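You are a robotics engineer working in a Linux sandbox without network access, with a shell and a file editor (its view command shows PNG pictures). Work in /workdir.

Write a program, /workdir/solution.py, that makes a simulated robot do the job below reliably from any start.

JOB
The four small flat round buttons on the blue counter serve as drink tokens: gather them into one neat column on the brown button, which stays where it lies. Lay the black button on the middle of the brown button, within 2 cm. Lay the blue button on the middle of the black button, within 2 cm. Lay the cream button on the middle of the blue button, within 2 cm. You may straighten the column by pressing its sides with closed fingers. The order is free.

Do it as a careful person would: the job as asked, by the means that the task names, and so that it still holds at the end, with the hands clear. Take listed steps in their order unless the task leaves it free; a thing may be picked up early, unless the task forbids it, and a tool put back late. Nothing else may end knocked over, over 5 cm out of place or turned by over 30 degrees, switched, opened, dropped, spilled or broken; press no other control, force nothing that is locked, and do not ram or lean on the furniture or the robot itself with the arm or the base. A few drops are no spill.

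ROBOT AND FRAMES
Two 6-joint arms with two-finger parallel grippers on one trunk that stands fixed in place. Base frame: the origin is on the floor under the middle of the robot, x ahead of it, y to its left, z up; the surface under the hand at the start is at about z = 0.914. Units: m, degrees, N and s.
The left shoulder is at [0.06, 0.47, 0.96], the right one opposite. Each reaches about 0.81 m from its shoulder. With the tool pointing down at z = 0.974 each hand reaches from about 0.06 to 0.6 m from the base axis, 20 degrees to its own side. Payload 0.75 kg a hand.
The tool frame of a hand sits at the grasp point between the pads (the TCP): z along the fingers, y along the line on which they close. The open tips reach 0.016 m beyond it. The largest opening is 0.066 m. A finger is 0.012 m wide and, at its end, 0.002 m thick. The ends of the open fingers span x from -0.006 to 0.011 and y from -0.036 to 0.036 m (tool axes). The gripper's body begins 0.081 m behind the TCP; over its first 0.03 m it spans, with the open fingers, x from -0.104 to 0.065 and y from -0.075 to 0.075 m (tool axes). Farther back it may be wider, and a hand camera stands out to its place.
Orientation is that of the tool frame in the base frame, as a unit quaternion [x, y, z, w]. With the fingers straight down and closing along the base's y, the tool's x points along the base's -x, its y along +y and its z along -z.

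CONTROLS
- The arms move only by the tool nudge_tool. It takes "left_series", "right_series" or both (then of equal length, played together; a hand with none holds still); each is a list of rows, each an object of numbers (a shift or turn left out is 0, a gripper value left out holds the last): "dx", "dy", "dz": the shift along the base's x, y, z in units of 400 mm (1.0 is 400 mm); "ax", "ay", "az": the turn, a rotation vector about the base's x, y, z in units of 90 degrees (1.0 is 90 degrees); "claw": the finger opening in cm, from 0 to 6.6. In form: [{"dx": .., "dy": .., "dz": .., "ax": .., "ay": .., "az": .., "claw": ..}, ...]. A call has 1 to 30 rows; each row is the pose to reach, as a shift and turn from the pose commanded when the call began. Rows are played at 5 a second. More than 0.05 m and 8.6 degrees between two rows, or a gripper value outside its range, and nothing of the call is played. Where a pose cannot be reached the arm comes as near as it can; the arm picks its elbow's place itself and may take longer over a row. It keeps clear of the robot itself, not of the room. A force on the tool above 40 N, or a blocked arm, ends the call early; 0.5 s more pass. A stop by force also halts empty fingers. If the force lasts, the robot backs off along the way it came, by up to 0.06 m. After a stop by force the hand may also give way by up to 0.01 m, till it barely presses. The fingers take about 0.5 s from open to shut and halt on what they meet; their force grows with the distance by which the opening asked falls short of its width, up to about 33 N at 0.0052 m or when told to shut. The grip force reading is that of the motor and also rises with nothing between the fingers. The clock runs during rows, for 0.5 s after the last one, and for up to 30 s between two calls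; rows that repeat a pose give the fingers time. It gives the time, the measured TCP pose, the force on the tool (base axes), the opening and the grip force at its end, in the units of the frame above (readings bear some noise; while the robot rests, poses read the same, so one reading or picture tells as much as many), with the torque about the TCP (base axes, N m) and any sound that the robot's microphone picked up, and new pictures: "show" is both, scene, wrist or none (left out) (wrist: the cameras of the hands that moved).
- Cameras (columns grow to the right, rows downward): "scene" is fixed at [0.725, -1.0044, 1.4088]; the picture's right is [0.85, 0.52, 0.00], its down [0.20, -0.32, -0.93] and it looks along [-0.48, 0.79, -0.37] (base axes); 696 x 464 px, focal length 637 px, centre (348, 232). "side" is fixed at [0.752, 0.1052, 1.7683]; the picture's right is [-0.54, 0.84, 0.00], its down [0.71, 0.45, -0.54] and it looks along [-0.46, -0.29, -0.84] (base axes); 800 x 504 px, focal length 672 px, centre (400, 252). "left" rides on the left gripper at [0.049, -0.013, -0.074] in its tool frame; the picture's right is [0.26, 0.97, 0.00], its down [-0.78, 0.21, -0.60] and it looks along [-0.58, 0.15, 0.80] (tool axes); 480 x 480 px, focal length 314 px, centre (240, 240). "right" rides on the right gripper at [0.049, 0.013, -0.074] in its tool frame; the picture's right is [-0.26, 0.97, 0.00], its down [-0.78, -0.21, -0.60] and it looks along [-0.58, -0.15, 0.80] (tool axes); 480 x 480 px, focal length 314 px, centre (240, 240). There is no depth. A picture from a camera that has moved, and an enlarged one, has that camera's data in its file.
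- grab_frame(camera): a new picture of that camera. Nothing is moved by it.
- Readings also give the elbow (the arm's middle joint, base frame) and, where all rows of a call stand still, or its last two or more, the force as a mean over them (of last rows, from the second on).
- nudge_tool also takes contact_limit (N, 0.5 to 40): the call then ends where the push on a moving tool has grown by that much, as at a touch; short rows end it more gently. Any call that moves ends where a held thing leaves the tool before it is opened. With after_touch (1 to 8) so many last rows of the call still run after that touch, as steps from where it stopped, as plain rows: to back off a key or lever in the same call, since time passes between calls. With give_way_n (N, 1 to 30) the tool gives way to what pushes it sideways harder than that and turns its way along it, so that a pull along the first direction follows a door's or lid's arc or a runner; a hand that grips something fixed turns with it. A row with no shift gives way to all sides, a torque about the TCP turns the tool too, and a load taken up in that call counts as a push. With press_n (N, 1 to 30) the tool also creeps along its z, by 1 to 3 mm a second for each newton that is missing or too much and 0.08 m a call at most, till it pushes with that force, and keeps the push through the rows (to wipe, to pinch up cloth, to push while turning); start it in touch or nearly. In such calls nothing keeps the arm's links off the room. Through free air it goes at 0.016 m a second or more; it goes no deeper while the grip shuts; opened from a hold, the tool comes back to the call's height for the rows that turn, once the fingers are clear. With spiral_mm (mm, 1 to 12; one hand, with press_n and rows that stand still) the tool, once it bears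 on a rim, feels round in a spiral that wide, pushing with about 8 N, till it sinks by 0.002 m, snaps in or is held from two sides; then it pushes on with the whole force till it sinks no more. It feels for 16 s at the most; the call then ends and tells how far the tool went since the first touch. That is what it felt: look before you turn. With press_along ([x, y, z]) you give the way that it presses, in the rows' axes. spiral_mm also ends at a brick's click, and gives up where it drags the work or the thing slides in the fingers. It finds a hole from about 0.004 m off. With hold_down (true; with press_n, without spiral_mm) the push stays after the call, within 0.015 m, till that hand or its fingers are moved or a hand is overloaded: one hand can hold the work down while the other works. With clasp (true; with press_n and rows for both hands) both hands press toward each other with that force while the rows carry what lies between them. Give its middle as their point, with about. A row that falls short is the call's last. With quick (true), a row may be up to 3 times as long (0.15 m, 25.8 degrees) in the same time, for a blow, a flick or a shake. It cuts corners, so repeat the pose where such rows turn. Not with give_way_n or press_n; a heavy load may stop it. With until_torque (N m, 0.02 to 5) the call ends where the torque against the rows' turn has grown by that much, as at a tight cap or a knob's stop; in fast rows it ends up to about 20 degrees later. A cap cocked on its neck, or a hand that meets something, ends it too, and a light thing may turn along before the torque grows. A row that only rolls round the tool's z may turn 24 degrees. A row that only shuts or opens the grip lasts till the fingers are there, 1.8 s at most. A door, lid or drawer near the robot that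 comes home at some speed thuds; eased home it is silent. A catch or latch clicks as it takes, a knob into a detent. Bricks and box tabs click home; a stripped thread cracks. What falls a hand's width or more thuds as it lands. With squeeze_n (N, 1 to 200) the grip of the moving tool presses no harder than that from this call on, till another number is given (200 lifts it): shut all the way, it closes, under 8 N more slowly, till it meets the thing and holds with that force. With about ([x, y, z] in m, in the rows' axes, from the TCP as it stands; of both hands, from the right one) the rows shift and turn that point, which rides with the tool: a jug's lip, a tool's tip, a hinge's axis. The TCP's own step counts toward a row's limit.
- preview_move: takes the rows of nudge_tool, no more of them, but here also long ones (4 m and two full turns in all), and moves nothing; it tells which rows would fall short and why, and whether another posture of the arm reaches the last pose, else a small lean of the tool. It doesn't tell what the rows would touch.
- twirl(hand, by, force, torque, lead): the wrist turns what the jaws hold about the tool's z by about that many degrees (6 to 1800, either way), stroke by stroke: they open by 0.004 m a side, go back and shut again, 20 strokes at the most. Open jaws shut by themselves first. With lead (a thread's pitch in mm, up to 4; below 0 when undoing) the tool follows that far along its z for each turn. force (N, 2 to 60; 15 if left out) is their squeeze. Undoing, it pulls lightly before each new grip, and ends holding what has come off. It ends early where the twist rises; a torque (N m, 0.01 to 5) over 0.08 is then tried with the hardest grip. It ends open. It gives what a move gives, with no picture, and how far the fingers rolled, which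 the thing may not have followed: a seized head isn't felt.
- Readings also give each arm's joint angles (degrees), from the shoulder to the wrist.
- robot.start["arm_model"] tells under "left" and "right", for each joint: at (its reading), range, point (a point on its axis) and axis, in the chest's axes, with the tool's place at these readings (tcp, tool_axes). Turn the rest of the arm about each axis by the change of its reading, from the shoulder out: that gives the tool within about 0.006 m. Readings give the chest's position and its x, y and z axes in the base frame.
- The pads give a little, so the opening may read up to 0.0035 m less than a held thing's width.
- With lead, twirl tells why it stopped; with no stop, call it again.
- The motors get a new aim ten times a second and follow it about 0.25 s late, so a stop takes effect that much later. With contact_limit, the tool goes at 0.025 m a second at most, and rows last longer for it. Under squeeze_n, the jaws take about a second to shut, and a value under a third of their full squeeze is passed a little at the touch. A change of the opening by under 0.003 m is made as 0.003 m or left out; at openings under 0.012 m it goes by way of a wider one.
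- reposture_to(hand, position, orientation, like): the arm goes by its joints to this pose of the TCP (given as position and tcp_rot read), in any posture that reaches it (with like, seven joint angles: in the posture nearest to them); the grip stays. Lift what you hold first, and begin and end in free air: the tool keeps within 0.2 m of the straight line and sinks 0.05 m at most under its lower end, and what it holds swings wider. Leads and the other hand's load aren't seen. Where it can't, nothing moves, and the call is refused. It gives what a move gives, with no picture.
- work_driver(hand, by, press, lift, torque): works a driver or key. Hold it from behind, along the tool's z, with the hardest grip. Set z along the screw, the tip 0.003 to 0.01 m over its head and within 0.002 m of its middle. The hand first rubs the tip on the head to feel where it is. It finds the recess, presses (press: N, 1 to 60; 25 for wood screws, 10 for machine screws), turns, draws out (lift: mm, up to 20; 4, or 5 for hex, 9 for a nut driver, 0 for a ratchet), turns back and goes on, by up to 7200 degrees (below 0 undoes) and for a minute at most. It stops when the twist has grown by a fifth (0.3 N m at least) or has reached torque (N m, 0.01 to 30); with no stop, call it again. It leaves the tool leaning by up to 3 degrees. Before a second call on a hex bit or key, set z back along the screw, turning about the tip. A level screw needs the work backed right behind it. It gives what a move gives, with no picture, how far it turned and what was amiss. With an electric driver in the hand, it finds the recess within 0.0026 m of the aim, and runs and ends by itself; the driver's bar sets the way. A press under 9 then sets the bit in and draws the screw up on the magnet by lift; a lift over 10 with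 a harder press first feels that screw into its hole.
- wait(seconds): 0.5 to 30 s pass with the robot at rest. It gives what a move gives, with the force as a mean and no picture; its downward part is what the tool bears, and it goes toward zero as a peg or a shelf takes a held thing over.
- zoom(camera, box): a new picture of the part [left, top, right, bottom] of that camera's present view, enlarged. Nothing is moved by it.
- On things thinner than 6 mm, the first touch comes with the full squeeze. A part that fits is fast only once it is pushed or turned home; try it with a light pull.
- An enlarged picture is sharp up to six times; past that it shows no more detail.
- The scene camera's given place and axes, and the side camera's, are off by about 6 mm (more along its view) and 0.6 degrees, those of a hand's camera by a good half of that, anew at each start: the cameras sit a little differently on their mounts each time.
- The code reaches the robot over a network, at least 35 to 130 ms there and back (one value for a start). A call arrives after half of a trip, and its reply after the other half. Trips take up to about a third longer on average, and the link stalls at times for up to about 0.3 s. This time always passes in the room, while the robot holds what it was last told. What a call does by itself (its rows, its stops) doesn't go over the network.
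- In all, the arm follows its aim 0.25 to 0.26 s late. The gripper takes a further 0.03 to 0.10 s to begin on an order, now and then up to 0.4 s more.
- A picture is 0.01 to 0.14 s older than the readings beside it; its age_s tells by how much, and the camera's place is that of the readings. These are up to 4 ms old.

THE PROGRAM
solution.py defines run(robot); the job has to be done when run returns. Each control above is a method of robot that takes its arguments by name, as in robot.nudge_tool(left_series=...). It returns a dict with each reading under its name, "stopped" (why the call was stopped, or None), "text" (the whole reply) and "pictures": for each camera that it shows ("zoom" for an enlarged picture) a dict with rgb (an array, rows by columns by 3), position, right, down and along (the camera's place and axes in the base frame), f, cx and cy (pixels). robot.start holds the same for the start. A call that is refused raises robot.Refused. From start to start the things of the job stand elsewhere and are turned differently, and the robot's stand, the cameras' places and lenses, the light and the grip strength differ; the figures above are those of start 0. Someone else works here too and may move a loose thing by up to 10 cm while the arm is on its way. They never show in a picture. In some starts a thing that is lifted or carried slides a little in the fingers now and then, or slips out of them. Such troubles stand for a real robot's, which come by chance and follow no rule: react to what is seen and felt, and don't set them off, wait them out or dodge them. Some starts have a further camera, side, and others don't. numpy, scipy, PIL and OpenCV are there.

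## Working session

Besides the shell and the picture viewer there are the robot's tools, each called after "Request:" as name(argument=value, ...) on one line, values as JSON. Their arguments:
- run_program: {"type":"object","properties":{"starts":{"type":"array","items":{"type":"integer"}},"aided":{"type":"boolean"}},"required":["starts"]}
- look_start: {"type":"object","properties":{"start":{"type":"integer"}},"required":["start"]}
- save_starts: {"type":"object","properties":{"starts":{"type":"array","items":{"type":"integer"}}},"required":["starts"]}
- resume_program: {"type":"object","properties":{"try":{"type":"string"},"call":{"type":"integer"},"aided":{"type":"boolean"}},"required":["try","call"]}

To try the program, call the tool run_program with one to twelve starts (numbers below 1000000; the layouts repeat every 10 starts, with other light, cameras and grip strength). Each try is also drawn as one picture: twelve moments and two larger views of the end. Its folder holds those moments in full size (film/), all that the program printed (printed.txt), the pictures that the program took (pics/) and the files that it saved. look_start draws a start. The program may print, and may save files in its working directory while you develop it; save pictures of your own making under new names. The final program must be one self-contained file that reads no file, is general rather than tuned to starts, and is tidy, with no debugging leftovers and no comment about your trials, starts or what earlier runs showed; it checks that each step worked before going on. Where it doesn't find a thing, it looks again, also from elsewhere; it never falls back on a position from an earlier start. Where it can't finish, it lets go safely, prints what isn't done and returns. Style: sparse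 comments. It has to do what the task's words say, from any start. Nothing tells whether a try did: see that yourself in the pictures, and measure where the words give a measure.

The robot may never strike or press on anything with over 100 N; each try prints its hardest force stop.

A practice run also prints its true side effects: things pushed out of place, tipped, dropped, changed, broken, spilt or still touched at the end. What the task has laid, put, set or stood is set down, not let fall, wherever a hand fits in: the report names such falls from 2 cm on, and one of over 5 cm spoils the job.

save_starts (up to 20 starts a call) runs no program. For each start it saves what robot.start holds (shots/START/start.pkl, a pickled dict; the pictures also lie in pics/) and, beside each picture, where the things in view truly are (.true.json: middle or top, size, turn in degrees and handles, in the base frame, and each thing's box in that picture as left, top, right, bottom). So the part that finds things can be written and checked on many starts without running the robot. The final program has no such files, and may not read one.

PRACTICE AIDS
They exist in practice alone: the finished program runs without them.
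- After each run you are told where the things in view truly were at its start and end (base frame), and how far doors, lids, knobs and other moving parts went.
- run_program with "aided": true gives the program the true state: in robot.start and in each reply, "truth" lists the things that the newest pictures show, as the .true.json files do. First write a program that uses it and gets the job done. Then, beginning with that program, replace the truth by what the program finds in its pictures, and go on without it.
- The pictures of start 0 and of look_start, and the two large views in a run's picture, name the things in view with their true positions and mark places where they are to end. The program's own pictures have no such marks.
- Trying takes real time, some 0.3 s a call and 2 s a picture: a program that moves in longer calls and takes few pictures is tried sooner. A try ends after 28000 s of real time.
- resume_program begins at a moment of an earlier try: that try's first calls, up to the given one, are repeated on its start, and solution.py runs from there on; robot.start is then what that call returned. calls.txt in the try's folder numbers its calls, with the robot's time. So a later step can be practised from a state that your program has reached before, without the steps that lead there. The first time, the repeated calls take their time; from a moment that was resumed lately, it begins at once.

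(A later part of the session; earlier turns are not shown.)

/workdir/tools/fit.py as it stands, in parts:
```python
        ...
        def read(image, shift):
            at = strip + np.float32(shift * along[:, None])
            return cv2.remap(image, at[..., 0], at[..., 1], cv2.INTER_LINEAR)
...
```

Create /workdir/core.py:
```python
"""Stack the black, blue and cream buttons on the brown one, guided by the hand cameras."""
import itertools
from collections import namedtuple

import cv2
import numpy as np
from scipy import ndimage
from scipy.optimize import least_squares, minimize
from scipy.spatial.transform import Rotation

ORDER = ("brown", "black", "blue", "cream")
# Direction of a face's contrast with the counter, in the plane of (redder, brighter).
HUES = {"black": -82, "brown": -30, "blue": -156, "cream": 60}
COUNTER = 0.914
RADIUS, WAIST, RIM_RADIUS, THICKNESS = 0.013, 0.0015, 0.0123, 0.004
UP = np.array([0.0, 0.0, 1.0])
# The fingertips' edge that is lowest when the hand leans, in the tool frame.
TIP = np.array([0.008, 0.0, 0.016])
WRIST = np.array([0.0, 0.0, -0.2])
WIDE, OPEN = 6.6, 4.2
OPPONENT = np.array([[1 / 3, 1.2, 0], [1 / 3, -1.2, 1.2], [1 / 3, 0, -1.2]], np.float32)
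FINGER = np.array([(0.0085, 0, 0.016), (0.0085, 0.002, 0.016), (-0.002, 0, 0.016), (-0.002, 0.002, 0.016),
                   (0.019, 0, -0.03), (0.019, 0.028, -0.03), (-0.032, 0, -0.05), (-0.032, 0.03, -0.05),
                   (0.019, 0.03, -0.05)])
HAND_BOXES = [((-0.003, -0.025, -0.015), (0.01, 0.025, 0.016)), ((-0.015, -0.04, -0.045), (0.02, 0.04, -0.015)),
              ((-0.028, -0.062, -0.07), (0.028, 0.062, -0.045)), ((-0.03, -0.078, -0.11), (0.035, 0.078, -0.07)),
              ((-0.107, -0.022, -0.135), (-0.03, 0.022, -0.095)), ((0.03, -0.03, -0.1), (0.065, 0.03, -0.07)),
              ((-0.035, -0.04, -0.235), (0.035, 0.04, -0.11))]

Site = namedtuple("Site", "foot axes error ground")
Route = namedtuple("Route", "merit arm pick place")


class Trouble(Exception):
    """A step did not work out."""


class Missing(Trouble):
    """A button is not where it was last seen."""


def turn(vector):
    return Rotation.from_rotvec(vector).as_matrix()


def unit(vector):
    return vector / np.linalg.norm(vector, axis=-1, keepdims=True)


def apart(a, b):
    return np.linalg.norm((a - b)[..., :2], axis=-1)


def attitude(yaw, lean):
    """Tool axes with the fingers leaning from straight down toward the bearing yaw."""
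    return Rotation.from_euler("ZY", [yaw, 180 - lean], degrees=True).as_matrix()


def ahead(axes):
    return unit(np.cross(axes[:, 1], UP))


def circle(radius, z, angles):
    return np.column_stack([radius * np.cos(angles), radius * np.sin(angles), np.full(len(angles), z)])


def around(count):
    return np.linspace(0, 2 * np.pi, count, endpoint=False)


def plane_grid(low, high, step, z):
    x, y = np.meshgrid(np.arange(low[0], high[0], step), np.arange(low[1], high[1], step), indexing="ij")
    return np.dstack([x, y, np.full_like(x, z)])


def blur(image, sigma):
    return cv2.GaussianBlur(image, (0, 0), sigma)


def remap(image, pixels):
    pixels = np.clip(pixels, -1e4, 1e4).astype(np.float32)
    return cv2.remap(image, pixels[..., 0], pixels[..., 1], cv2.INTER_LINEAR)


def tone(rgb):
    return np.sqrt(rgb.astype(np.float32) + 8) @ OPPONENT


class View:
    """A picture with its pinhole camera, which hangs on the tool point pivot."""

    def __init__(self, rgb, mask, focal, centre, axes, place, pivot):
        self.rgb, self.mask, self.focal, self.centre = rgb, mask, focal, centre
        self.axes, self.place, self.pivot = axes, place, pivot

    def moved(self, rotation, shift=0.0):
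        place = self.pivot + rotation @ (self.place - self.pivot) + shift
        return View(self.rgb, self.mask, self.focal, self.centre, rotation @ self.axes, place, self.pivot + shift)

    def without(self, *bodies):
        mask = self.mask.copy()
        for points in bodies:
            hull = cv2.convexHull(np.round(self.project(points)).astype(np.int32))
            cv2.fillConvexPoly(mask, hull, 0)
            cv2.polylines(mask, [hull], True, 0, 5)
        return View(self.rgb, mask, self.focal, self.centre, self.axes, self.place, self.pivot)

    def project(self, points):
        local = (points - self.place) @ self.axes
        return local[..., :2] / np.maximum(local[..., 2:], 1e-4) * self.focal + self.centre

    def cast(self, pixels, z):
        rays = np.insert((pixels - self.centre) / self.focal, 2, 1.0, axis=-1) @ self.axes.T
        return self.place + rays * (z - self.place[2]) / rays[..., 2:]

    def sample(self, points):
        """The colours at a 2-D array of points, and which of them are in plain sight."""
        pixels = self.project(points)
        return remap(self.rgb, pixels).astype(np.float32), remap(self.mask, pixels) == 255


def camera_slip(views, axes, width):
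    """How far the camera sits from its given place, in tool axes, going by the fingertips in its pictures."""
    view = views[-1]
    grey = np.sort([cv2.cvtColor(v.rgb, cv2.COLOR_RGB2GRAY) for v in views], axis=0)[-2].astype(np.float32)
    corners, pixels = [], []
    for side in (-1, 1):
        corner = view.pivot + axes @ (TIP + [0, side * width / 2, 0])
        expected = view.project(corner)
        left, top = (expected - 35).astype(int)
        window = cv2.resize(grey[top:top + 90, left:left + 70], None, fx=4, fy=4, interpolation=cv2.INTER_CUBIC)
        dark = (window < np.percentile(window, [4, 60]).mean()).astype(np.uint8)
        _, labels, stats, _ = cv2.connectedComponentsWithStats(dark)
        finger = np.argwhere(labels == 1 + stats[1:, cv2.CC_STAT_AREA].argmax())[:, ::-1]
        pointing = view.project(corner + axes @ [0.0006, -0.0005 * side, 0.0006]) - expected
        corners.append(corner)
        pixels.append((finger[np.argmax(finger @ pointing)] + 0.5) / 4 - 0.5 + [left, top])
    return least_squares(lambda slip: (view.project(np.array(corners) - axes @ slip) - pixels).ravel(),
                         np.zeros(3)).x


def speckle(view, grid, step):
    rgb, seen = view.sample(grid)
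    grey = np.log(rgb.mean(2) + 5)
    valid = (seen & (grey > 3.7)).astype(np.float32)
    fine = blur(grey, 0.0007 / step) - blur(grey * valid, 0.003 / step) / (blur(valid, 0.003 / step) + 1e-6)
    return np.clip(fine, -0.1, 0.1) * valid, cv2.erode(valid, np.ones((33, 33), np.uint8))


def match_counter(a, b, grid, step, reach):
    """Pixels in two views that show the same patches of counter."""
    (first, seen), (second, also_seen) = speckle(a, grid, step), speckle(b, grid, step)
    r, s = 14, int(reach / step)
    here, there = [], []
    for i, j in itertools.product(*(range(r + s, size - r - s, r) for size in seen.shape)):
        if not seen[i, j]:
            continue
        fit = cv2.matchTemplate(second[i - r - s:i + r + s + 1, j - r - s:j + r + s + 1],
                                first[i - r:i + r + 1, j - r:j + r + 1], cv2.TM_CCOEFF_NORMED)
        _, best, _, (m, n) = cv2.minMaxLoc(fit)
        if best > 0.6 and 0 < m < 2 * s and 0 < n < 2 * s and also_seen[i + n - s, j + m - s]:
            before, after = fit[[n - 1, n], [m, m - 1]], fit[[n + 1, n], [m, m + 1]]
            shift = np.array([n - s, m - s]) + 0.5 * (after - before) / (2 * best - before - after + 1e-9)
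            here.append(grid[i, j])
            there.append(grid[i, j] + step * np.append(shift, 0))
    return a.project(np.reshape(here, (-1, 3))), b.project(np.reshape(there, (-1, 3)))


def align(views, ground, low, high, step, reaches, slack):
    """The hand's attitude error and the counter's height that make its speckle agree between views."""
    prior = np.concatenate([[0.06] * 3, [0.01], np.tile([slack] * 3 + [0.0005] * 3, len(views))])

    def corrected(x):
        return [v.moved(turn(own[:3]) @ turn(x[:3]), own[3:]) for v, own in zip(views, x[4:].reshape(-1, 6))]

    def gaps(x):
        now, z = corrected(x), ground + x[3]
        return np.vstack([(a.cast(u, z) - b.cast(v, z))[:, :2] for a, b, (u, v) in zip(now, now[1:], matches)])

    def residuals(x, tolerance):
        gap = gaps(x) / tolerance
        return np.append(gap / np.sqrt(1 + (gap ** 2).sum(1, keepdims=True) / 2), x / prior)

    x = np.zeros(len(prior))
    for reach in reaches:
        now, grid = corrected(x), plane_grid(low, high, step, ground + x[3])
        matches = [match_counter(a, b, grid, step, reach) for a, b in zip(now, now[1:])]
        for tolerance in (reach / 4, reach / 16, step / 2):
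            x = least_squares(residuals, x, x_scale=prior, max_nfev=15, args=(tolerance,)).x
    if (np.linalg.norm(gaps(x), axis=1) < step).sum() < 12:
        raise Trouble("the counter does not show well enough")
    return turn(x[:3]), ground + x[3], corrected(x)


def stereo_points(a, b, size=400, focal=250.0):
    baseline, right = np.linalg.norm(b.place - a.place), unit(b.place - a.place)
    down = unit(np.cross(a.axes[:, 2] + b.axes[:, 2], right))
    shifts = 16 * int(np.ceil(focal * baseline / 0.16 / 16))
    u, v = np.meshgrid(np.arange(-shifts, size) - size / 2, np.arange(size) - size / 2)
    rays = np.cross(right, down) + (u[..., None] * right + v[..., None] * down) / focal
    matcher = cv2.StereoSGBM_create(0, shifts, 5, 600, 2400, 1, 15, 15, 100, 1, cv2.STEREO_SGBM_MODE_HH)
    shift = matcher.compute(*(w.sample(w.place + rays)[0].astype(np.uint8) for w in (a, b))) / 16
    depth = focal * baseline / np.maximum(shift, 0.1)
    points = a.place + rays * depth[..., None]
    return points[(depth < 1) & a.sample(points)[1] & b.sample(points)[1]]


class Obstacles:
    """What stands on the counter, from stereo between neighbouring views."""
    LOW, CELL, SHAPE = np.array([0.1, -0.7, COUNTER]), 0.01, (75, 140, 36)

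    def __init__(self, sweeps):
        votes, hit = np.zeros(self.SHAPE, int), np.zeros(self.SHAPE, bool)
        for views in sweeps:
            for pair in [*zip(views, views[1:]), *zip(views, views[2:])]:
                cells = np.round((stereo_points(*pair) - self.LOW) / self.CELL)
                filled = np.histogramdd(cells, [np.arange(n + 1) - 0.5 for n in self.SHAPE])[0] >= 4
                filled[:, :, :2] = False
                votes += ndimage.maximum_filter(filled, 3)
                hit |= filled
        self.distance = ndimage.distance_transform_edt(~(hit & (votes >= 3))) * self.CELL
        self.hand = np.vstack([list(itertools.product(*(np.linspace(a, b, int((b - a) / 0.015) + 2)
                                                        for a, b in zip(*box)))) for box in HAND_BOXES]) - TIP

    def clearance(self, tip, axes):
        cells = (tip + self.hand @ axes.T - self.LOW) / self.CELL
        return ndimage.map_coordinates(self.distance, cells.T, order=1, mode="nearest").min()


def rim_map(view, grid, step):
    """How well each place is ringed by an edge of a button's size, and how much of that ring is in sight."""
    rgb, seen = view.sample(grid)
    smooth = blur(tone(rgb), 1.0)
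    du, dv = cv2.Sobel(smooth, -1, 1, 0) / 8, cv2.Sobel(smooth, -1, 0, 1) / 8
    size = np.sqrt((du ** 2 + dv ** 2).sum(2))
    weight = seen / (size + 0.5 * blur(size, 3) + 0.06)
    total = np.zeros((*seen.shape, 2), np.float32)
    for c, s, _ in circle(1, 0, around(32)[:16]).tolist():
        edge = (np.linalg.norm(c * du + s * dv, axis=2) - np.linalg.norm(c * dv - s * du, axis=2)) * weight
        for r in (RIM_RADIUS / step, -RIM_RADIUS / step):
            total += cv2.warpAffine(np.dstack([edge, seen]), np.array([[1, 0, r * c], [0, 1, r * s]]),
                                    seen.shape[::-1])
    return total / 32


def colour_of(views, top):
    """The name that fits a face's colour, if any, and how patchy the colour around it is."""
    points = top + np.array([circle(r / 1000, 0, around(24)) for r in (2, 7, 9, 10.5, 21, 27, 33, 39)])
    readings = []
    for view in views:
        rgb, seen = view.sample(points)
        face, surround = np.log(rgb[:4][seen[:4]] + 12), np.log(rgb[4:][seen[4:]] + 12)
        if len(face) >= 60 and len(surround) >= 30:
            ground = np.median(surround, axis=0)
            contrast = face.mean(0) - ground
            patchy = np.percentile(abs((surround - ground) @ [1, 0, -1]), 75)
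            readings.append((contrast[0] - contrast[2], contrast.mean(), patchy))
    if not readings:
        return None, 0.0
    redder, brighter, patchy = np.mean(readings, axis=0)
    off = {name: abs((np.degrees(np.arctan2(brighter, redder)) - hue + 180) % 360 - 180) for name, hue in HUES.items()}
    name = min(off, key=off.get)
    return name if off[name] < 25 and np.hypot(redder, brighter) > 0.13 else None, patchy


def find_buttons(views, low, high, heights, step):
    """For each colour in sight, a score and the middle of the button's underside."""
    found = {}
    for z in heights:
        grid = plane_grid(low, high, step, z + THICKNESS)
        total = sum(rim_map(view, grid, step) for view in views)
        score = total[..., 0] / np.maximum(total[..., 1], 1.2)
        peaks = (score == ndimage.maximum_filter(score, int(0.02 / step))) & (score > 0.3)
        for value, top in zip(score[peaks], grid[peaks]):
            name, patchy = colour_of(views, top)
            value -= max(0.0, patchy - 0.07)
            if name and value > found.get(name, (0.3,))[0]:
                found[name] = (value, top - THICKNESS * UP)
    return found


def outline(view, foot, tilt, lag=0.0):
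    """Pixels along a button's rim and along the near half of its waist."""
    toward = (view.place - foot) @ tilt
    near = np.arctan2(toward[1], toward[0]) + np.radians(np.linspace(-80, 80, 25))
    points = np.vstack([circle(RIM_RADIUS, THICKNESS, around(56) + lag), circle(RADIUS, WAIST, near + lag)])
    return view.project(foot + points @ tilt.T)


def edge_profiles(view, foot, tilt, basis):
    """Edge strength across each outline point, and how far each basis step moves that point across."""
    pixels = outline(view, foot, tilt)
    along = unit(outline(view, foot, tilt, 0.01) - pixels)
    across = along[:, ::-1] * [1, -1]
    strip = pixels[:, None] + across[:, None] * np.arange(-30, 30.1, 0.5)[:, None]
    image = tone(view.rgb)
    profile = np.mean([remap(image, strip + s * along[:, None]) for s in (-1.5, 0, 1.5)], axis=0)
    edge = 2 * np.linalg.norm(ndimage.gaussian_filter1d(profile, 1.6, axis=1, order=1), axis=2)
    edge /= ndimage.gaussian_filter1d(edge, 8, axis=1) + 0.15
    seen = remap(view.mask, strip) == 255
    slope = np.array([100 * ((outline(view, foot + b / 100, tilt) - pixels) * across).sum(1) for b in basis])
    return np.where(seen, edge - 0.7, 0.0), slope


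def fit_button(views, foot, reach, depth, tilt=np.eye(3)):
    """Refine a button's place by its outline; also tells how clearly that outline shows."""
    steps = np.array(list(itertools.product(*(np.linspace(-1, 1, n) for n in (17, 17, 9)))))

    def support(x):
        index = 2 * (x @ slope + 30)
        rows = np.broadcast_to(np.arange(len(edge)), index.shape)
        return ndimage.map_coordinates(edge, [rows, index], order=1).mean(-1)

    for span in (1.0, 0.3):
        ray = unit(foot - views[-1].place)
        side = unit(np.cross(ray, UP))
        basis = span * np.array([reach * side, reach * np.cross(ray, side), depth * ray])
        edges, slopes = zip(*(edge_profiles(view, foot, tilt, basis) for view in views))
        edge, slope = np.vstack(edges), np.hstack(slopes)
        x = steps[support(steps).argmax()]
        x = minimize(lambda x: -support(x), x, method="Nelder-Mead",
                     options=dict(xatol=0.005, fatol=1e-4, initial_simplex=x + 0.1 * np.eye(4, 3))).x
        foot = foot + x @ basis
    return foot, support(x)


class Arm:
    """One arm. The joints lag behind their command, so every move is asked from the measured pose."""

    def __init__(self, robot, side):
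        self.robot, self.side, self.sign = robot, side, 1 if side == "left" else -1
        self.reading = robot.start
        self.shoulder = np.add(robot.start["arm_model"][side]["point"][1], robot.start["chest position"])
        self.error, self.slip, self.ground = np.eye(3), None, COUNTER
        self.shut, self.parked = False, False

    @property
    def tcp(self):
        return np.array(self.reading[self.side + "_position"])

    @property
    def axes(self):
        return self.error @ Rotation.from_quat(self.reading[self.side + "_tcp_rot"]).as_matrix()

    @property
    def tip(self):
        return self.tcp + self.axes @ TIP

    @property
    def width(self):
        return self.reading[self.side + "_width"]

    @property
    def holding(self):
        return self.shut and self.width > 0.002

    def play(self, rows, **options):
        self.parked = False
        self.reading = self.robot.nudge_tool(**{self.side + "_series": rows}, **options)
        if self.reading["stopped"]:
            raise Trouble(f"the {self.side} arm was stopped: {self.reading['stopped']}")

    def move(self, tip, axes=None, pace=0.03):
        axes = self.axes if axes is None else axes
        shift = tip - axes @ TIP - self.tcp
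        spin = Rotation.from_matrix(self.error.T @ axes @ self.axes.T @ self.error).as_rotvec(degrees=True)
        count = int(min(28, 1 + max(np.linalg.norm(shift) / pace, np.linalg.norm(spin) / 7)))
        whole = np.concatenate([shift / 0.4, spin / 90])
        self.play([dict(zip(("dx", "dy", "dz", "ax", "ay", "az"), (whole * min(1, i / count)).tolist()))
                   for i in range(1, count + 2)])

    def rise(self, z):
        for _ in range(3):
            if self.tip[2] < z - 0.005:
                self.move(np.append(self.tip[:2], z + 0.005), pace=0.02)

    def grip(self, claw):
        self.shut = claw == 0
        self.play([{"claw": claw}] * 4)

    def look(self):
        picture = self.robot.grab_frame(camera=self.side)["pictures"][self.side]
        rgb = np.asarray(picture["rgb"])
        axes = Rotation.from_matrix(np.column_stack([picture[k] for k in ("right", "down", "along")])).as_matrix()
        view = View(rgb, np.full(rgb.shape[:2], 255, np.uint8), picture["f"],
                    np.array([picture["cx"], picture["cy"]]) - 0.5, axes, np.array(picture["position"]), self.tcp)
        view = view.moved(self.error)
        return view if self.slip is None else self.fitted(view, self.axes)

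    def fitted(self, view, axes):
        """The view from the camera's true seat, with the fingers masked."""
        view = view.moved(np.eye(3))
        view.place = view.place + axes @ self.slip
        return view.without(*(view.pivot + ((FINGER + [0, self.width / 2, 0]) * [1, side, 1]) @ axes.T
                              for side in (-1, 1)))

    def true_up(self, views, low, high, step, reaches, slack):
        rotation, self.ground, aligned = align(views, self.ground, low, high, step, reaches, slack)
        self.error = rotation @ self.error
        return [view.moved(rotation) for view in views], aligned

    def sweep(self, x, height, lean):
        """Aligned pictures from along this arm's half of the counter."""
        views, attitudes = [], []
        for y, yaw in zip(np.linspace(0.41, 0.05, 7), np.linspace(0, -30, 7)):
            self.move(np.array([x, self.sign * y, COUNTER + height]), attitude(self.sign * yaw, lean))
            views.append(self.look())
            attitudes.append(self.axes)
        if self.slip is None:
            self.slip = camera_slip(views, self.axes, self.width)
            views = [self.fitted(view, axes) for view, axes in zip(views, attitudes)]
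        middle = self.sign * 0.18
        return self.true_up(views, (0.22, middle - 0.36), (0.66, middle + 0.36), 0.001, (0.018, 0.005), 0.004)[1]

    def home_in(self, goal, axes, measure, tolerance):
        """Come straight down on a goal that is measured anew on the way, keeping above it till lined up."""
        for _ in range(16):
            off, height = apart(goal, self.tip), self.tip[2] - goal[2]
            if height < 0.0004:
                break
            aim = max(0.0, 0.45 * height - 0.0008)
            if off > tolerance:
                aim = max(aim, min(0.004, height - 0.0003))
            self.move(goal + aim * UP, axes if height > 0.015 else None, pace=0.006)
            if aim > 0.003:
                goal = measure()
        if apart(goal, self.tip) > 2 * tolerance or self.tip[2] > goal[2] + 0.0012:
            raise Trouble("the hand did not line up")


class Job:
    def __init__(self, robot):
        self.arms = [Arm(robot, side) for side in ("left", "right")]
        self.spots, self.bare, self.obstacles = {}, [], None
        self.stacked, self.surveys = 1, 0

    def park(self, arm):
        if not arm.parked:
            arm.rise(COUNTER + (0.08 if self.obstacles else 0.17))
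            self.travel(arm, np.array([0.27, arm.sign * 0.42, COUNTER + 0.19]), attitude(0, 10))
            arm.grip(WIDE)
            arm.parked = True

    def travel(self, arm, goal, axes, pace=0.03):
        """Go to a pose by the lowest and straightest way that keeps clear of things."""
        start, start_axes = arm.tip, arm.axes
        spin = Rotation.from_matrix(axes @ start_axes.T).as_rotvec()
        aside = np.cross(goal - start, UP) / max(apart(goal, start), 0.01)
        ways = [[(start + lift * UP, 0.0), ((start + goal) / 2 + lift * UP + detour * aside, 0.5),
                 (goal + lift * UP, 1.0), (goal, 1.0)]
                for lift in (0, 0.03, 0.06, 0.1) for detour in (0, 0.05, -0.05, 0.1, -0.1)]

        def room(way):
            return min(self.obstacles.clearance(a + (b - a) * f, turn(spin * (u + (v - u) * f)) @ start_axes)
                       for (a, u), (b, v) in zip([(start, 0.0)] + way, way) for f in np.linspace(0, 1, 8))

        way = ways[0]
        if self.obstacles:
            rooms = np.minimum([room(way) for way in ways], 0.035)
            way = ways[np.argmax(rooms > rooms.max() - 0.005)]
        for tip, share in way[-1:] if way is ways[0] else way:
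            if np.linalg.norm(tip - arm.tip) > 0.005 or share == 1:
                arm.move(tip, turn(spin * share) @ start_axes, pace)

    def survey(self):
        """Sweep with both hand cameras to find the buttons and what stands around them."""
        x, height, lean = ((0.26, 0.19, 10), (0.28, 0.16, 20), (0.24, 0.17, 0))[self.surveys % 3]
        self.surveys += 1
        sweeps, finds = [], []
        for arm in self.arms:
            for each in self.arms:
                self.park(each)
            views = arm.sweep(x, height, lean)
            views = [view.moved(np.eye(3), (COUNTER - arm.ground) * UP) for view in views]
            middle = arm.sign * 0.1
            sweeps.append(views)
            finds.append(find_buttons(views, (0.2, middle - 0.38), (0.7, middle + 0.38), [COUNTER], 0.00125))
        pairs = [finds[1][name][1] - finds[0][name][1] for name in finds[0] if name in finds[1]]
        half = np.median([d for d in pairs if np.linalg.norm(d) < 0.06] or [np.zeros(3)], axis=0) / 2
        self.obstacles = Obstacles([[view.moved(np.eye(3), arm.sign * half) for view in views]
                                    for arm, views in zip(self.arms, sweeps)])
        for name in ORDER:
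            seen = [(found[name][0], found[name][1] + arm.sign * half)
                    for arm, found in zip(self.arms, finds) if name in found]
            if seen:
                self.spots[name] = max(seen, key=lambda each: each[0])[1]
        self.bare += self.spots.values()

    def stances(self, arm, spot):
        """For each lean of the hand within reach, the merit and axes of its best bearing over a spot."""
        bearing = np.degrees(np.arctan2(*(spot - arm.shoulder)[1::-1]))
        others = [other for other in self.spots.values() if 0.015 < apart(other, spot) < 0.08]
        best = {}
        for lean, swing in itertools.product(range(15, 41, 5), range(-60, 61, 15)):
            axes = attitude(bearing + swing, lean)
            stretch = np.linalg.norm(spot + 0.04 * UP + axes @ (WRIST - TIP) - arm.shoulder)
            if stretch > 0.595:
                continue
            room = min(self.obstacles.clearance(spot + height * UP, axes) for height in (0, 0.04, 0.08))
            jaws = spot + np.outer([-0.028, -0.014, 0.014, 0.028], axes[:, 1])
            crowding = sum(max(0.0, 0.025 - apart(jaws, other).min()) for other in others)
            merit = (min(room, 0.04) - 3 * crowding - 0.4 * max(0.0, stretch - 0.55)
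                     - 1e-4 * abs(swing) - 4e-4 * abs(lean - 20))
            if lean not in best or merit > best[lean][0]:
                best[lean] = (merit, axes)
        return best

    def route(self, start, end):
        """The best arm and attitudes for a transfer; one lean at both ends keeps the button level."""
        routes = [Route(-np.inf, None, None, None)]
        for arm in self.arms:
            picks, places = self.stances(arm, start), self.stances(arm, end)
            for lean in picks.keys() & places.keys():
                merits = sorted([picks[lean][0], places[lean][0]])
                routes.append(Route(0.8 * merits[0] + 0.2 * merits[1], arm, picks[lean][1], places[lean][1]))
        return max(routes, key=lambda route: route.merit)

    def stopover(self, name):
        """The bare place on the counter that serves best on a button's way to the column, and its merit."""
        places = [a + (b - a) * share for a, b in itertools.combinations(self.bare[:4], 2)
                  for share in (0, 0.25, 0.5, 0.75, 1)]
        places = [place for place in places if min(apart(place, spot) for spot in self.spots.values()) > 0.05]
        merits = [min(self.route(self.spots[name], place).merit, self.route(place, self.spots["brown"]).merit)
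                  for place in places]
        return max(zip(merits, places), key=lambda each: each[0], default=(-np.inf, None))

    def inspect(self, arm, spot, axes, name=None):
        """Come down over a spot with an empty hand; true up the hand there and measure the named button."""
        for other in self.arms:
            if other is not arm:
                self.park(other)
        arm.rise(COUNTER + 0.05)
        base = np.append(spot[:2], arm.ground + spot[2] - COUNTER)
        self.travel(arm, base + 0.085 * UP - 0.02 * ahead(axes), axes)
        if abs(arm.width - OPEN / 100) > 0.004:
            arm.grip(OPEN)
        views = [arm.look()]
        arm.move(base + 0.05 * UP, axes)
        views.append(arm.look())
        views, aligned = arm.true_up(views, base - 0.12, base + 0.12, 0.0007, (0.008, 0.003), 0.001)
        heights = arm.ground + THICKNESS * np.arange(4)
        found = find_buttons(aligned, base - 0.13, base + 0.13, heights, 0.001)
        self.remember(arm, found, name)
        foot = found[name][1] if name else np.append(spot[:2], arm.ground)
        if apart(foot, arm.tip) > 0.008:
            arm.move(foot + 0.055 * UP, axes)
        arm.move(foot + 0.027 * UP - 0.002 * ahead(axes), axes, pace=0.015)
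        views.append(arm.look())
        _, aligned = arm.true_up(views, foot - 0.12, foot + 0.12, 0.0007, (0.003,), 0.001)
        if name is None:
            return Site(np.append(foot[:2], arm.ground), axes, arm.error, arm.ground)
        found = find_buttons(aligned[1:], foot - 0.04, foot + 0.04, arm.ground + THICKNESS * np.arange(4), 0.0008)
        if name not in found:
            raise Trouble(f"the {name} button went out of sight")
        foot, _ = fit_button(aligned[1:], found[name][1], 0.002, 0.005)
        self.spots[name][2] = COUNTER + foot[2] - arm.ground
        return Site(foot, axes, arm.error, arm.ground)

    def remember(self, arm, found, wanted):
        """Take note of buttons that have moved, and give up the approach if that bears on it."""
        seen = {name: foot + (COUNTER - arm.ground) * UP for name, (score, foot) in found.items()
                if score > 0.4 or name == wanted}
        moved = [name for name in seen if name not in self.spots or apart(seen[name], self.spots[name]) > 0.035]
        if moved:
            self.spots.update(seen)
        if wanted and wanted not in seen:
            raise Missing(f"the {wanted} button is not where it was")
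        if wanted in moved:
            raise Trouble(f"the {wanted} button has moved")

    def pinch(self, arm, name, site):
        """Take a button by its edge; gives its place and its axes in the tool frame."""
        foot = site.foot

        def goal():
            return foot - 0.002 * ahead(site.axes) + 0.001 * UP

        def measure():
            nonlocal foot
            foot, support = fit_button([arm.look()], foot, 0.002, 0.0015)
            if support < 0.25:
                raise Trouble(f"the {name} button went out of sight")
            return goal()

        arm.home_in(goal(), site.axes, measure, 0.002)
        arm.grip(0)
        if not 0.019 < arm.width < 0.028:
            arm.grip(OPEN)
            raise Trouble(f"the fingers missed the {name} button")
        return (foot - arm.tip) @ arm.axes * [1, 0, 1], arm.axes.T

    def lay(self, arm, hold, site, below):
        """Carry the held button low to a site and set it down there, on the named button or on the counter."""
        offset, button_axes = hold
        arm.rise(max(arm.ground + 0.025, site.foot[2] + 0.02))
        arm.error, arm.ground = site.error, site.ground
        target = site.foot
        seat = (THICKNESS if below else 0.0) * UP
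        self.travel(arm, target + seat + 0.028 * UP - site.axes @ offset, site.axes, pace=0.02)

        def measure():
            nonlocal offset, target
            if not arm.holding:
                raise Trouble("the button slipped out")
            view, tilt = arm.look(), arm.axes @ button_axes
            held, support = fit_button([view], arm.tip + arm.axes @ offset, 0.002, 0.002, tilt)
            if support < 0.15:
                raise Trouble("the button has shifted in the fingers")
            offset = (held - arm.tip) @ arm.axes
            if below and held[2] - target[2] > 0.012:
                body = held + np.vstack([circle(RADIUS, z, around(16)) for z in (0, THICKNESS)]) @ tilt.T
                target, support = fit_button([view.without(body)], target, 0.003, 0.001)
                if support < 0.2:
                    raise Trouble(f"the {below} button is not where it was")
            return target + seat + 0.0008 * UP - arm.axes @ offset

        arm.home_in(measure(), site.axes, measure, 0.001)
        arm.grip(OPEN)
        return target

    def transfer(self, name, spot, below=None):
        route = self.route(self.spots[name], spot)
        arm = route.arm
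        if arm is None:
            raise Trouble(f"the {name} button is out of reach")
        end = self.inspect(arm, spot, route.place, below)
        start = self.inspect(arm, self.spots[name], route.pick, name)
        hold = self.pinch(arm, name, start)
        try:
            target = self.lay(arm, hold, end, below)
        except Trouble:
            if arm.holding:
                self.lay(arm, hold, start, None)
            else:
                self.spots[name] = np.append(arm.tip[:2], COUNTER)
            raise
        self.spots[name] = spot + (THICKNESS if below else 0.0) * UP
        if below:
            laid = self.inspect(arm, self.spots[name], route.place, name)
            level = (laid.foot[2] - laid.ground) / THICKNESS
            if abs(level - self.stacked) > 0.45 or apart(laid.foot, target) > 0.005:
                raise Trouble(f"the {name} button does not lie on the middle of the {below} one")
            self.stacked += 1

    def step(self):
        name, below = ORDER[self.stacked], ORDER[self.stacked - 1]
        if name not in self.spots or below not in self.spots:
            raise Missing("not all the buttons have been found")
        merit = self.route(self.spots[name], self.spots[below]).merit
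        if merit < 0:
            relay_merit, place = self.stopover(name)
            if relay_merit > merit + 0.01:
                return self.transfer(name, place)
        self.transfer(name, self.spots[below], below)

    def work(self):
        lost = True
        for _ in range(20):
            try:
                if lost:
                    self.survey()
                    lost = False
                self.step()
            except Trouble as trouble:
                print(f"Looking again: {trouble}.")
                lost = lost or isinstance(trouble, Missing)
            if self.stacked == len(ORDER) or self.surveys > 6:
                break
        for arm in self.arms:
            self.park(arm)


def run(robot):
    job = Job(robot)
    job.work()
    if job.stacked == len(ORDER):
        print("Done: the black, blue and cream buttons stand on the brown one.")
    else:
        print("Not done: these buttons are not on the column:", ", ".join(ORDER[job.stacked:]))
```

```text
New file created successfully at /workdir/core.py
```

```bash
cd /workdir && cat > tools/hook.py <<'E'


# ---- dev hook ----
import pickle as _pk, time as _tm, traceback as _tb
_LOG = []; _TXT = []
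def _say(*a): _TXT.append(' '.join(str(x) for x in a))
def _mm(v): return np.round(np.asarray(v) * 1000, 1).tolist()
class _Rec:
    def __init__(s, r): s.r = r; s.start = r.start; s.Refused = r.Refused; _LOG.append(('start', {}, dict(r.start)))
    def __getattr__(s, n):
        def f(**k):
            out = getattr(s.r, n)(**k); _LOG.append((n, k, out)); return out
        return f
def _wrap(owner, name, fn):
    orig = owner[name] if isinstance(owner, dict) else getattr(owner, name)
    def f(*a, **k):
        try: out = orig(*a, **k)
        except Trouble as e:
            _say('  !', name, e); raise
        fn(out, *a, **k); return out
    if isinstance(owner, dict): owner[name] = f
    else: setattr(owner, name, f)
def _mv(out, arm, tip, axes=None, *a, **k):
    e = Rotation.from_matrix(arm.axes @ axes.T).as_rotvec(degrees=True).round(1).tolist() if axes is not None else ''
    _say(len(_LOG) - 1, 't%.0f' % arm.reading['t'], arm.side[0], 'to', _mm(tip - [0, 0, arm.ground]), 'err', _mm(arm.tip - tip), e, 'F', arm.reading[arm.side + '_force'], 'w', arm.width)
_wrap(Arm, 'move', _mv)
_wrap(Arm, 'grip', lambda o, arm, c, *a, **k: _say(len(_LOG) - 1, 'grip', c, arm.width, _mm(arm.tip - [0, 0, arm.ground]), 'F', arm.reading[arm.side + '_force']))
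_G = globals()
_wrap(_G, 'align', lambda o, *a, **k: _say('  align', np.degrees(Rotation.from_matrix(o[0]).as_rotvec()).round(2).tolist(), _mm(o[1] - COUNTER)))
_wrap(_G, 'camera_slip', lambda o, *a, **k: _say('  slip', _mm(o)))
_wrap(_G, 'find_buttons', lambda o, *a, **k: _say('  found', {n: (round(float(s), 2), _mm(f - [0, 0, a[3][0]])) for n, (s, f) in o.items()}))
_wrap(_G, 'fit_button', lambda o, v, f, *a, **k: _say('  fit', len(_LOG) - 1, _mm(o[0] - [0, 0, COUNTER]), 'd', _mm(o[0] - f), 's %.2f' % o[1]))
_wrap(Job, 'inspect', lambda o, j, arm, spot, axes, name=None, *a, **k: _say('INSPECTED', arm.side, name, _mm(o.foot - [0, 0, o.ground]), 'lean %.0f yaw %.0f' % (np.degrees(np.arccos(-axes[2, 2])), np.degrees(np.arctan2(axes[1, 2], axes[0, 2])))))
_run = run
def run(robot):
    t = _tm.process_time()
    try: _run(_Rec(robot))
    except Exception:
        _say(_tb.format_exc()); print(_tb.format_exc()[-600:])
    print('calls', len(_LOG), 'cpu %.0f' % (_tm.process_time() - t))
    if not getattr(robot, 'replay', False) is True:
        _pk.dump(_LOG, open('log.pkl', 'wb'))
        open('trace.txt', 'w').write('\n'.join(_TXT))
E
cat > build.sh <<'E'
#!/bin/sh
cd /workdir; if [ "$1" = final ]; then cp core.py solution.py; else cat core.py tools/hook.py > solution.py; fi; python3 -c "import ast;ast.parse(open('solution.py').read())"
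E
chmod +x build.sh; ./build.sh
```

```text
(no output)
```

Request:
run_program(starts=[30])

```text
start 30: the program ran to its end; ended at 241 s after 178 calls; force stops 0; side effects: none; picture: runs/004_start30/film.png
truly, at the start (base frame, m): coat button middle [0.445, -0.058, 0.916], turned 11.0 degrees; coat button middle [0.339, -0.034, 0.916], turned -119.0 degrees; coat button middle [0.426, 0.152, 0.916], turned -105.0 degrees; coat button middle [0.476, 0.028, 0.916], turned -112.0 degrees; egg middle [0.4, -0.24, 0.939], turned 90.0 degrees; egg dish middle [0.4, -0.24, 0.925], turned 90.0 degrees; small measuring beaker middle [0.4, -0.38, 0.952], turned 90.0 degrees; slow cooker heat dial middle [0.503, 0.33, 0.966], turned to 210.0 degrees (shut 210.0, open 0.0); tea towel middle [0.391, 0.38, 0.917], its own corners [[0.486, 0.518, 0.915], [0.48, 0.519, 0.917], [0.48, 0.509, 0.918], [0.483, 0.507, 0.919]], 27% lying open; soda flask middle [0.625, -0.1, 1.063], turned 90.0 degrees; soda maker sealing collar middle [0.613, -0.1, 1.208], slid to 0.0 (shut 0.0, open 0.008); egg cooker start button middle [0.533, -0.388, 0.936], slid to -0.0 (shut 0.0, open 0.002); canning drawer middle [0.513, -0.172, 0.76], slid to 0.0 (shut 0.0, open 0.4); slow cooker lid middle [0.633, 0.33, 1.119], turned -90.0 degrees; slow cooker middle [0.633, 0.33, 1.004], turned -90.0 degrees; linen top drawer middle [0.513, 0.311, 0.76], slid to -0.0 (shut 0.0, open 0.4)
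truly, at the end (base frame, m): coat button middle [0.339, -0.035, 0.92], turned 22.0 degrees; coat button middle [0.339, -0.034, 0.916], turned -119.0 degrees; coat button middle [0.336, -0.032, 0.924], turned -126.0 degrees; coat button middle [0.336, -0.029, 0.928], turned -127.0 degrees; small measuring beaker middle [0.4, -0.38, 0.952], turned 90.0 degrees; tea towel middle [0.391, 0.38, 0.917], its own corners [[0.486, 0.518, 0.915], [0.48, 0.519, 0.917], [0.48, 0.509, 0.918], [0.483, 0.507, 0.919]], 27% lying open; slow cooker heat dial middle [0.503, 0.33, 0.966], turned to 210.0 degrees (shut 210.0, open 0.0); snack bowl middle [0.39, -0.6, 0.94], turned 90.0 degrees; egg middle [0.4, -0.24, 0.939], turned 90.0 degrees; egg dish middle [0.4, -0.24, 0.925], turned 90.0 degrees; egg cooker start button middle [0.533, -0.388, 0.936], slid to -0.0 (shut 0.0, open 0.002); egg cooker lid middle [0.618, -0.4, 1.045], turned to -0.0 degrees (shut 0.0, open 100.0); slow cooker lid middle [0.633, 0.33, 1.119], turned -90.0 degrees; slow cooker middle [0.633, 0.33, 1.004], turned -90.0 degrees; egg cooker middle [0.626, -0.4, 0.956], turned -90.0 degrees; cup of popcorn kernels middle [0.4, -0.79, 0.949], turned 90.0 degrees
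truly, parts that move: slow cooker heat dial turns from 210 (shut) to 0 (open) degrees: 210 at the start, 210 to 210 on the way, 210 at the end; soda maker sealing collar slides from 0 (shut) to 8 (open) mm: 0 at the start, 0 to 0 on the way, 0 at the end; egg cooker start button slides from 0 (shut) to 2 (open) mm: -0 at the start, -0 to -0 on the way, -0 at the end; canning drawer slides from 0 (shut) to 400 (open) mm: 0 at the start, 0 to 0 on the way, 0 at the end; linen top drawer slides from 0 (shut) to 400 (open) mm: -0 at the start, -0 to -0 on the way, -0 at the end; egg cooker lid turns from 0 (shut) to 100 (open) degrees: -0 at the start, -0 to -0 on the way, -0 at the end
Done: the black, blue and cream buttons stand on the brown one.
calls 179 cpu 64
```

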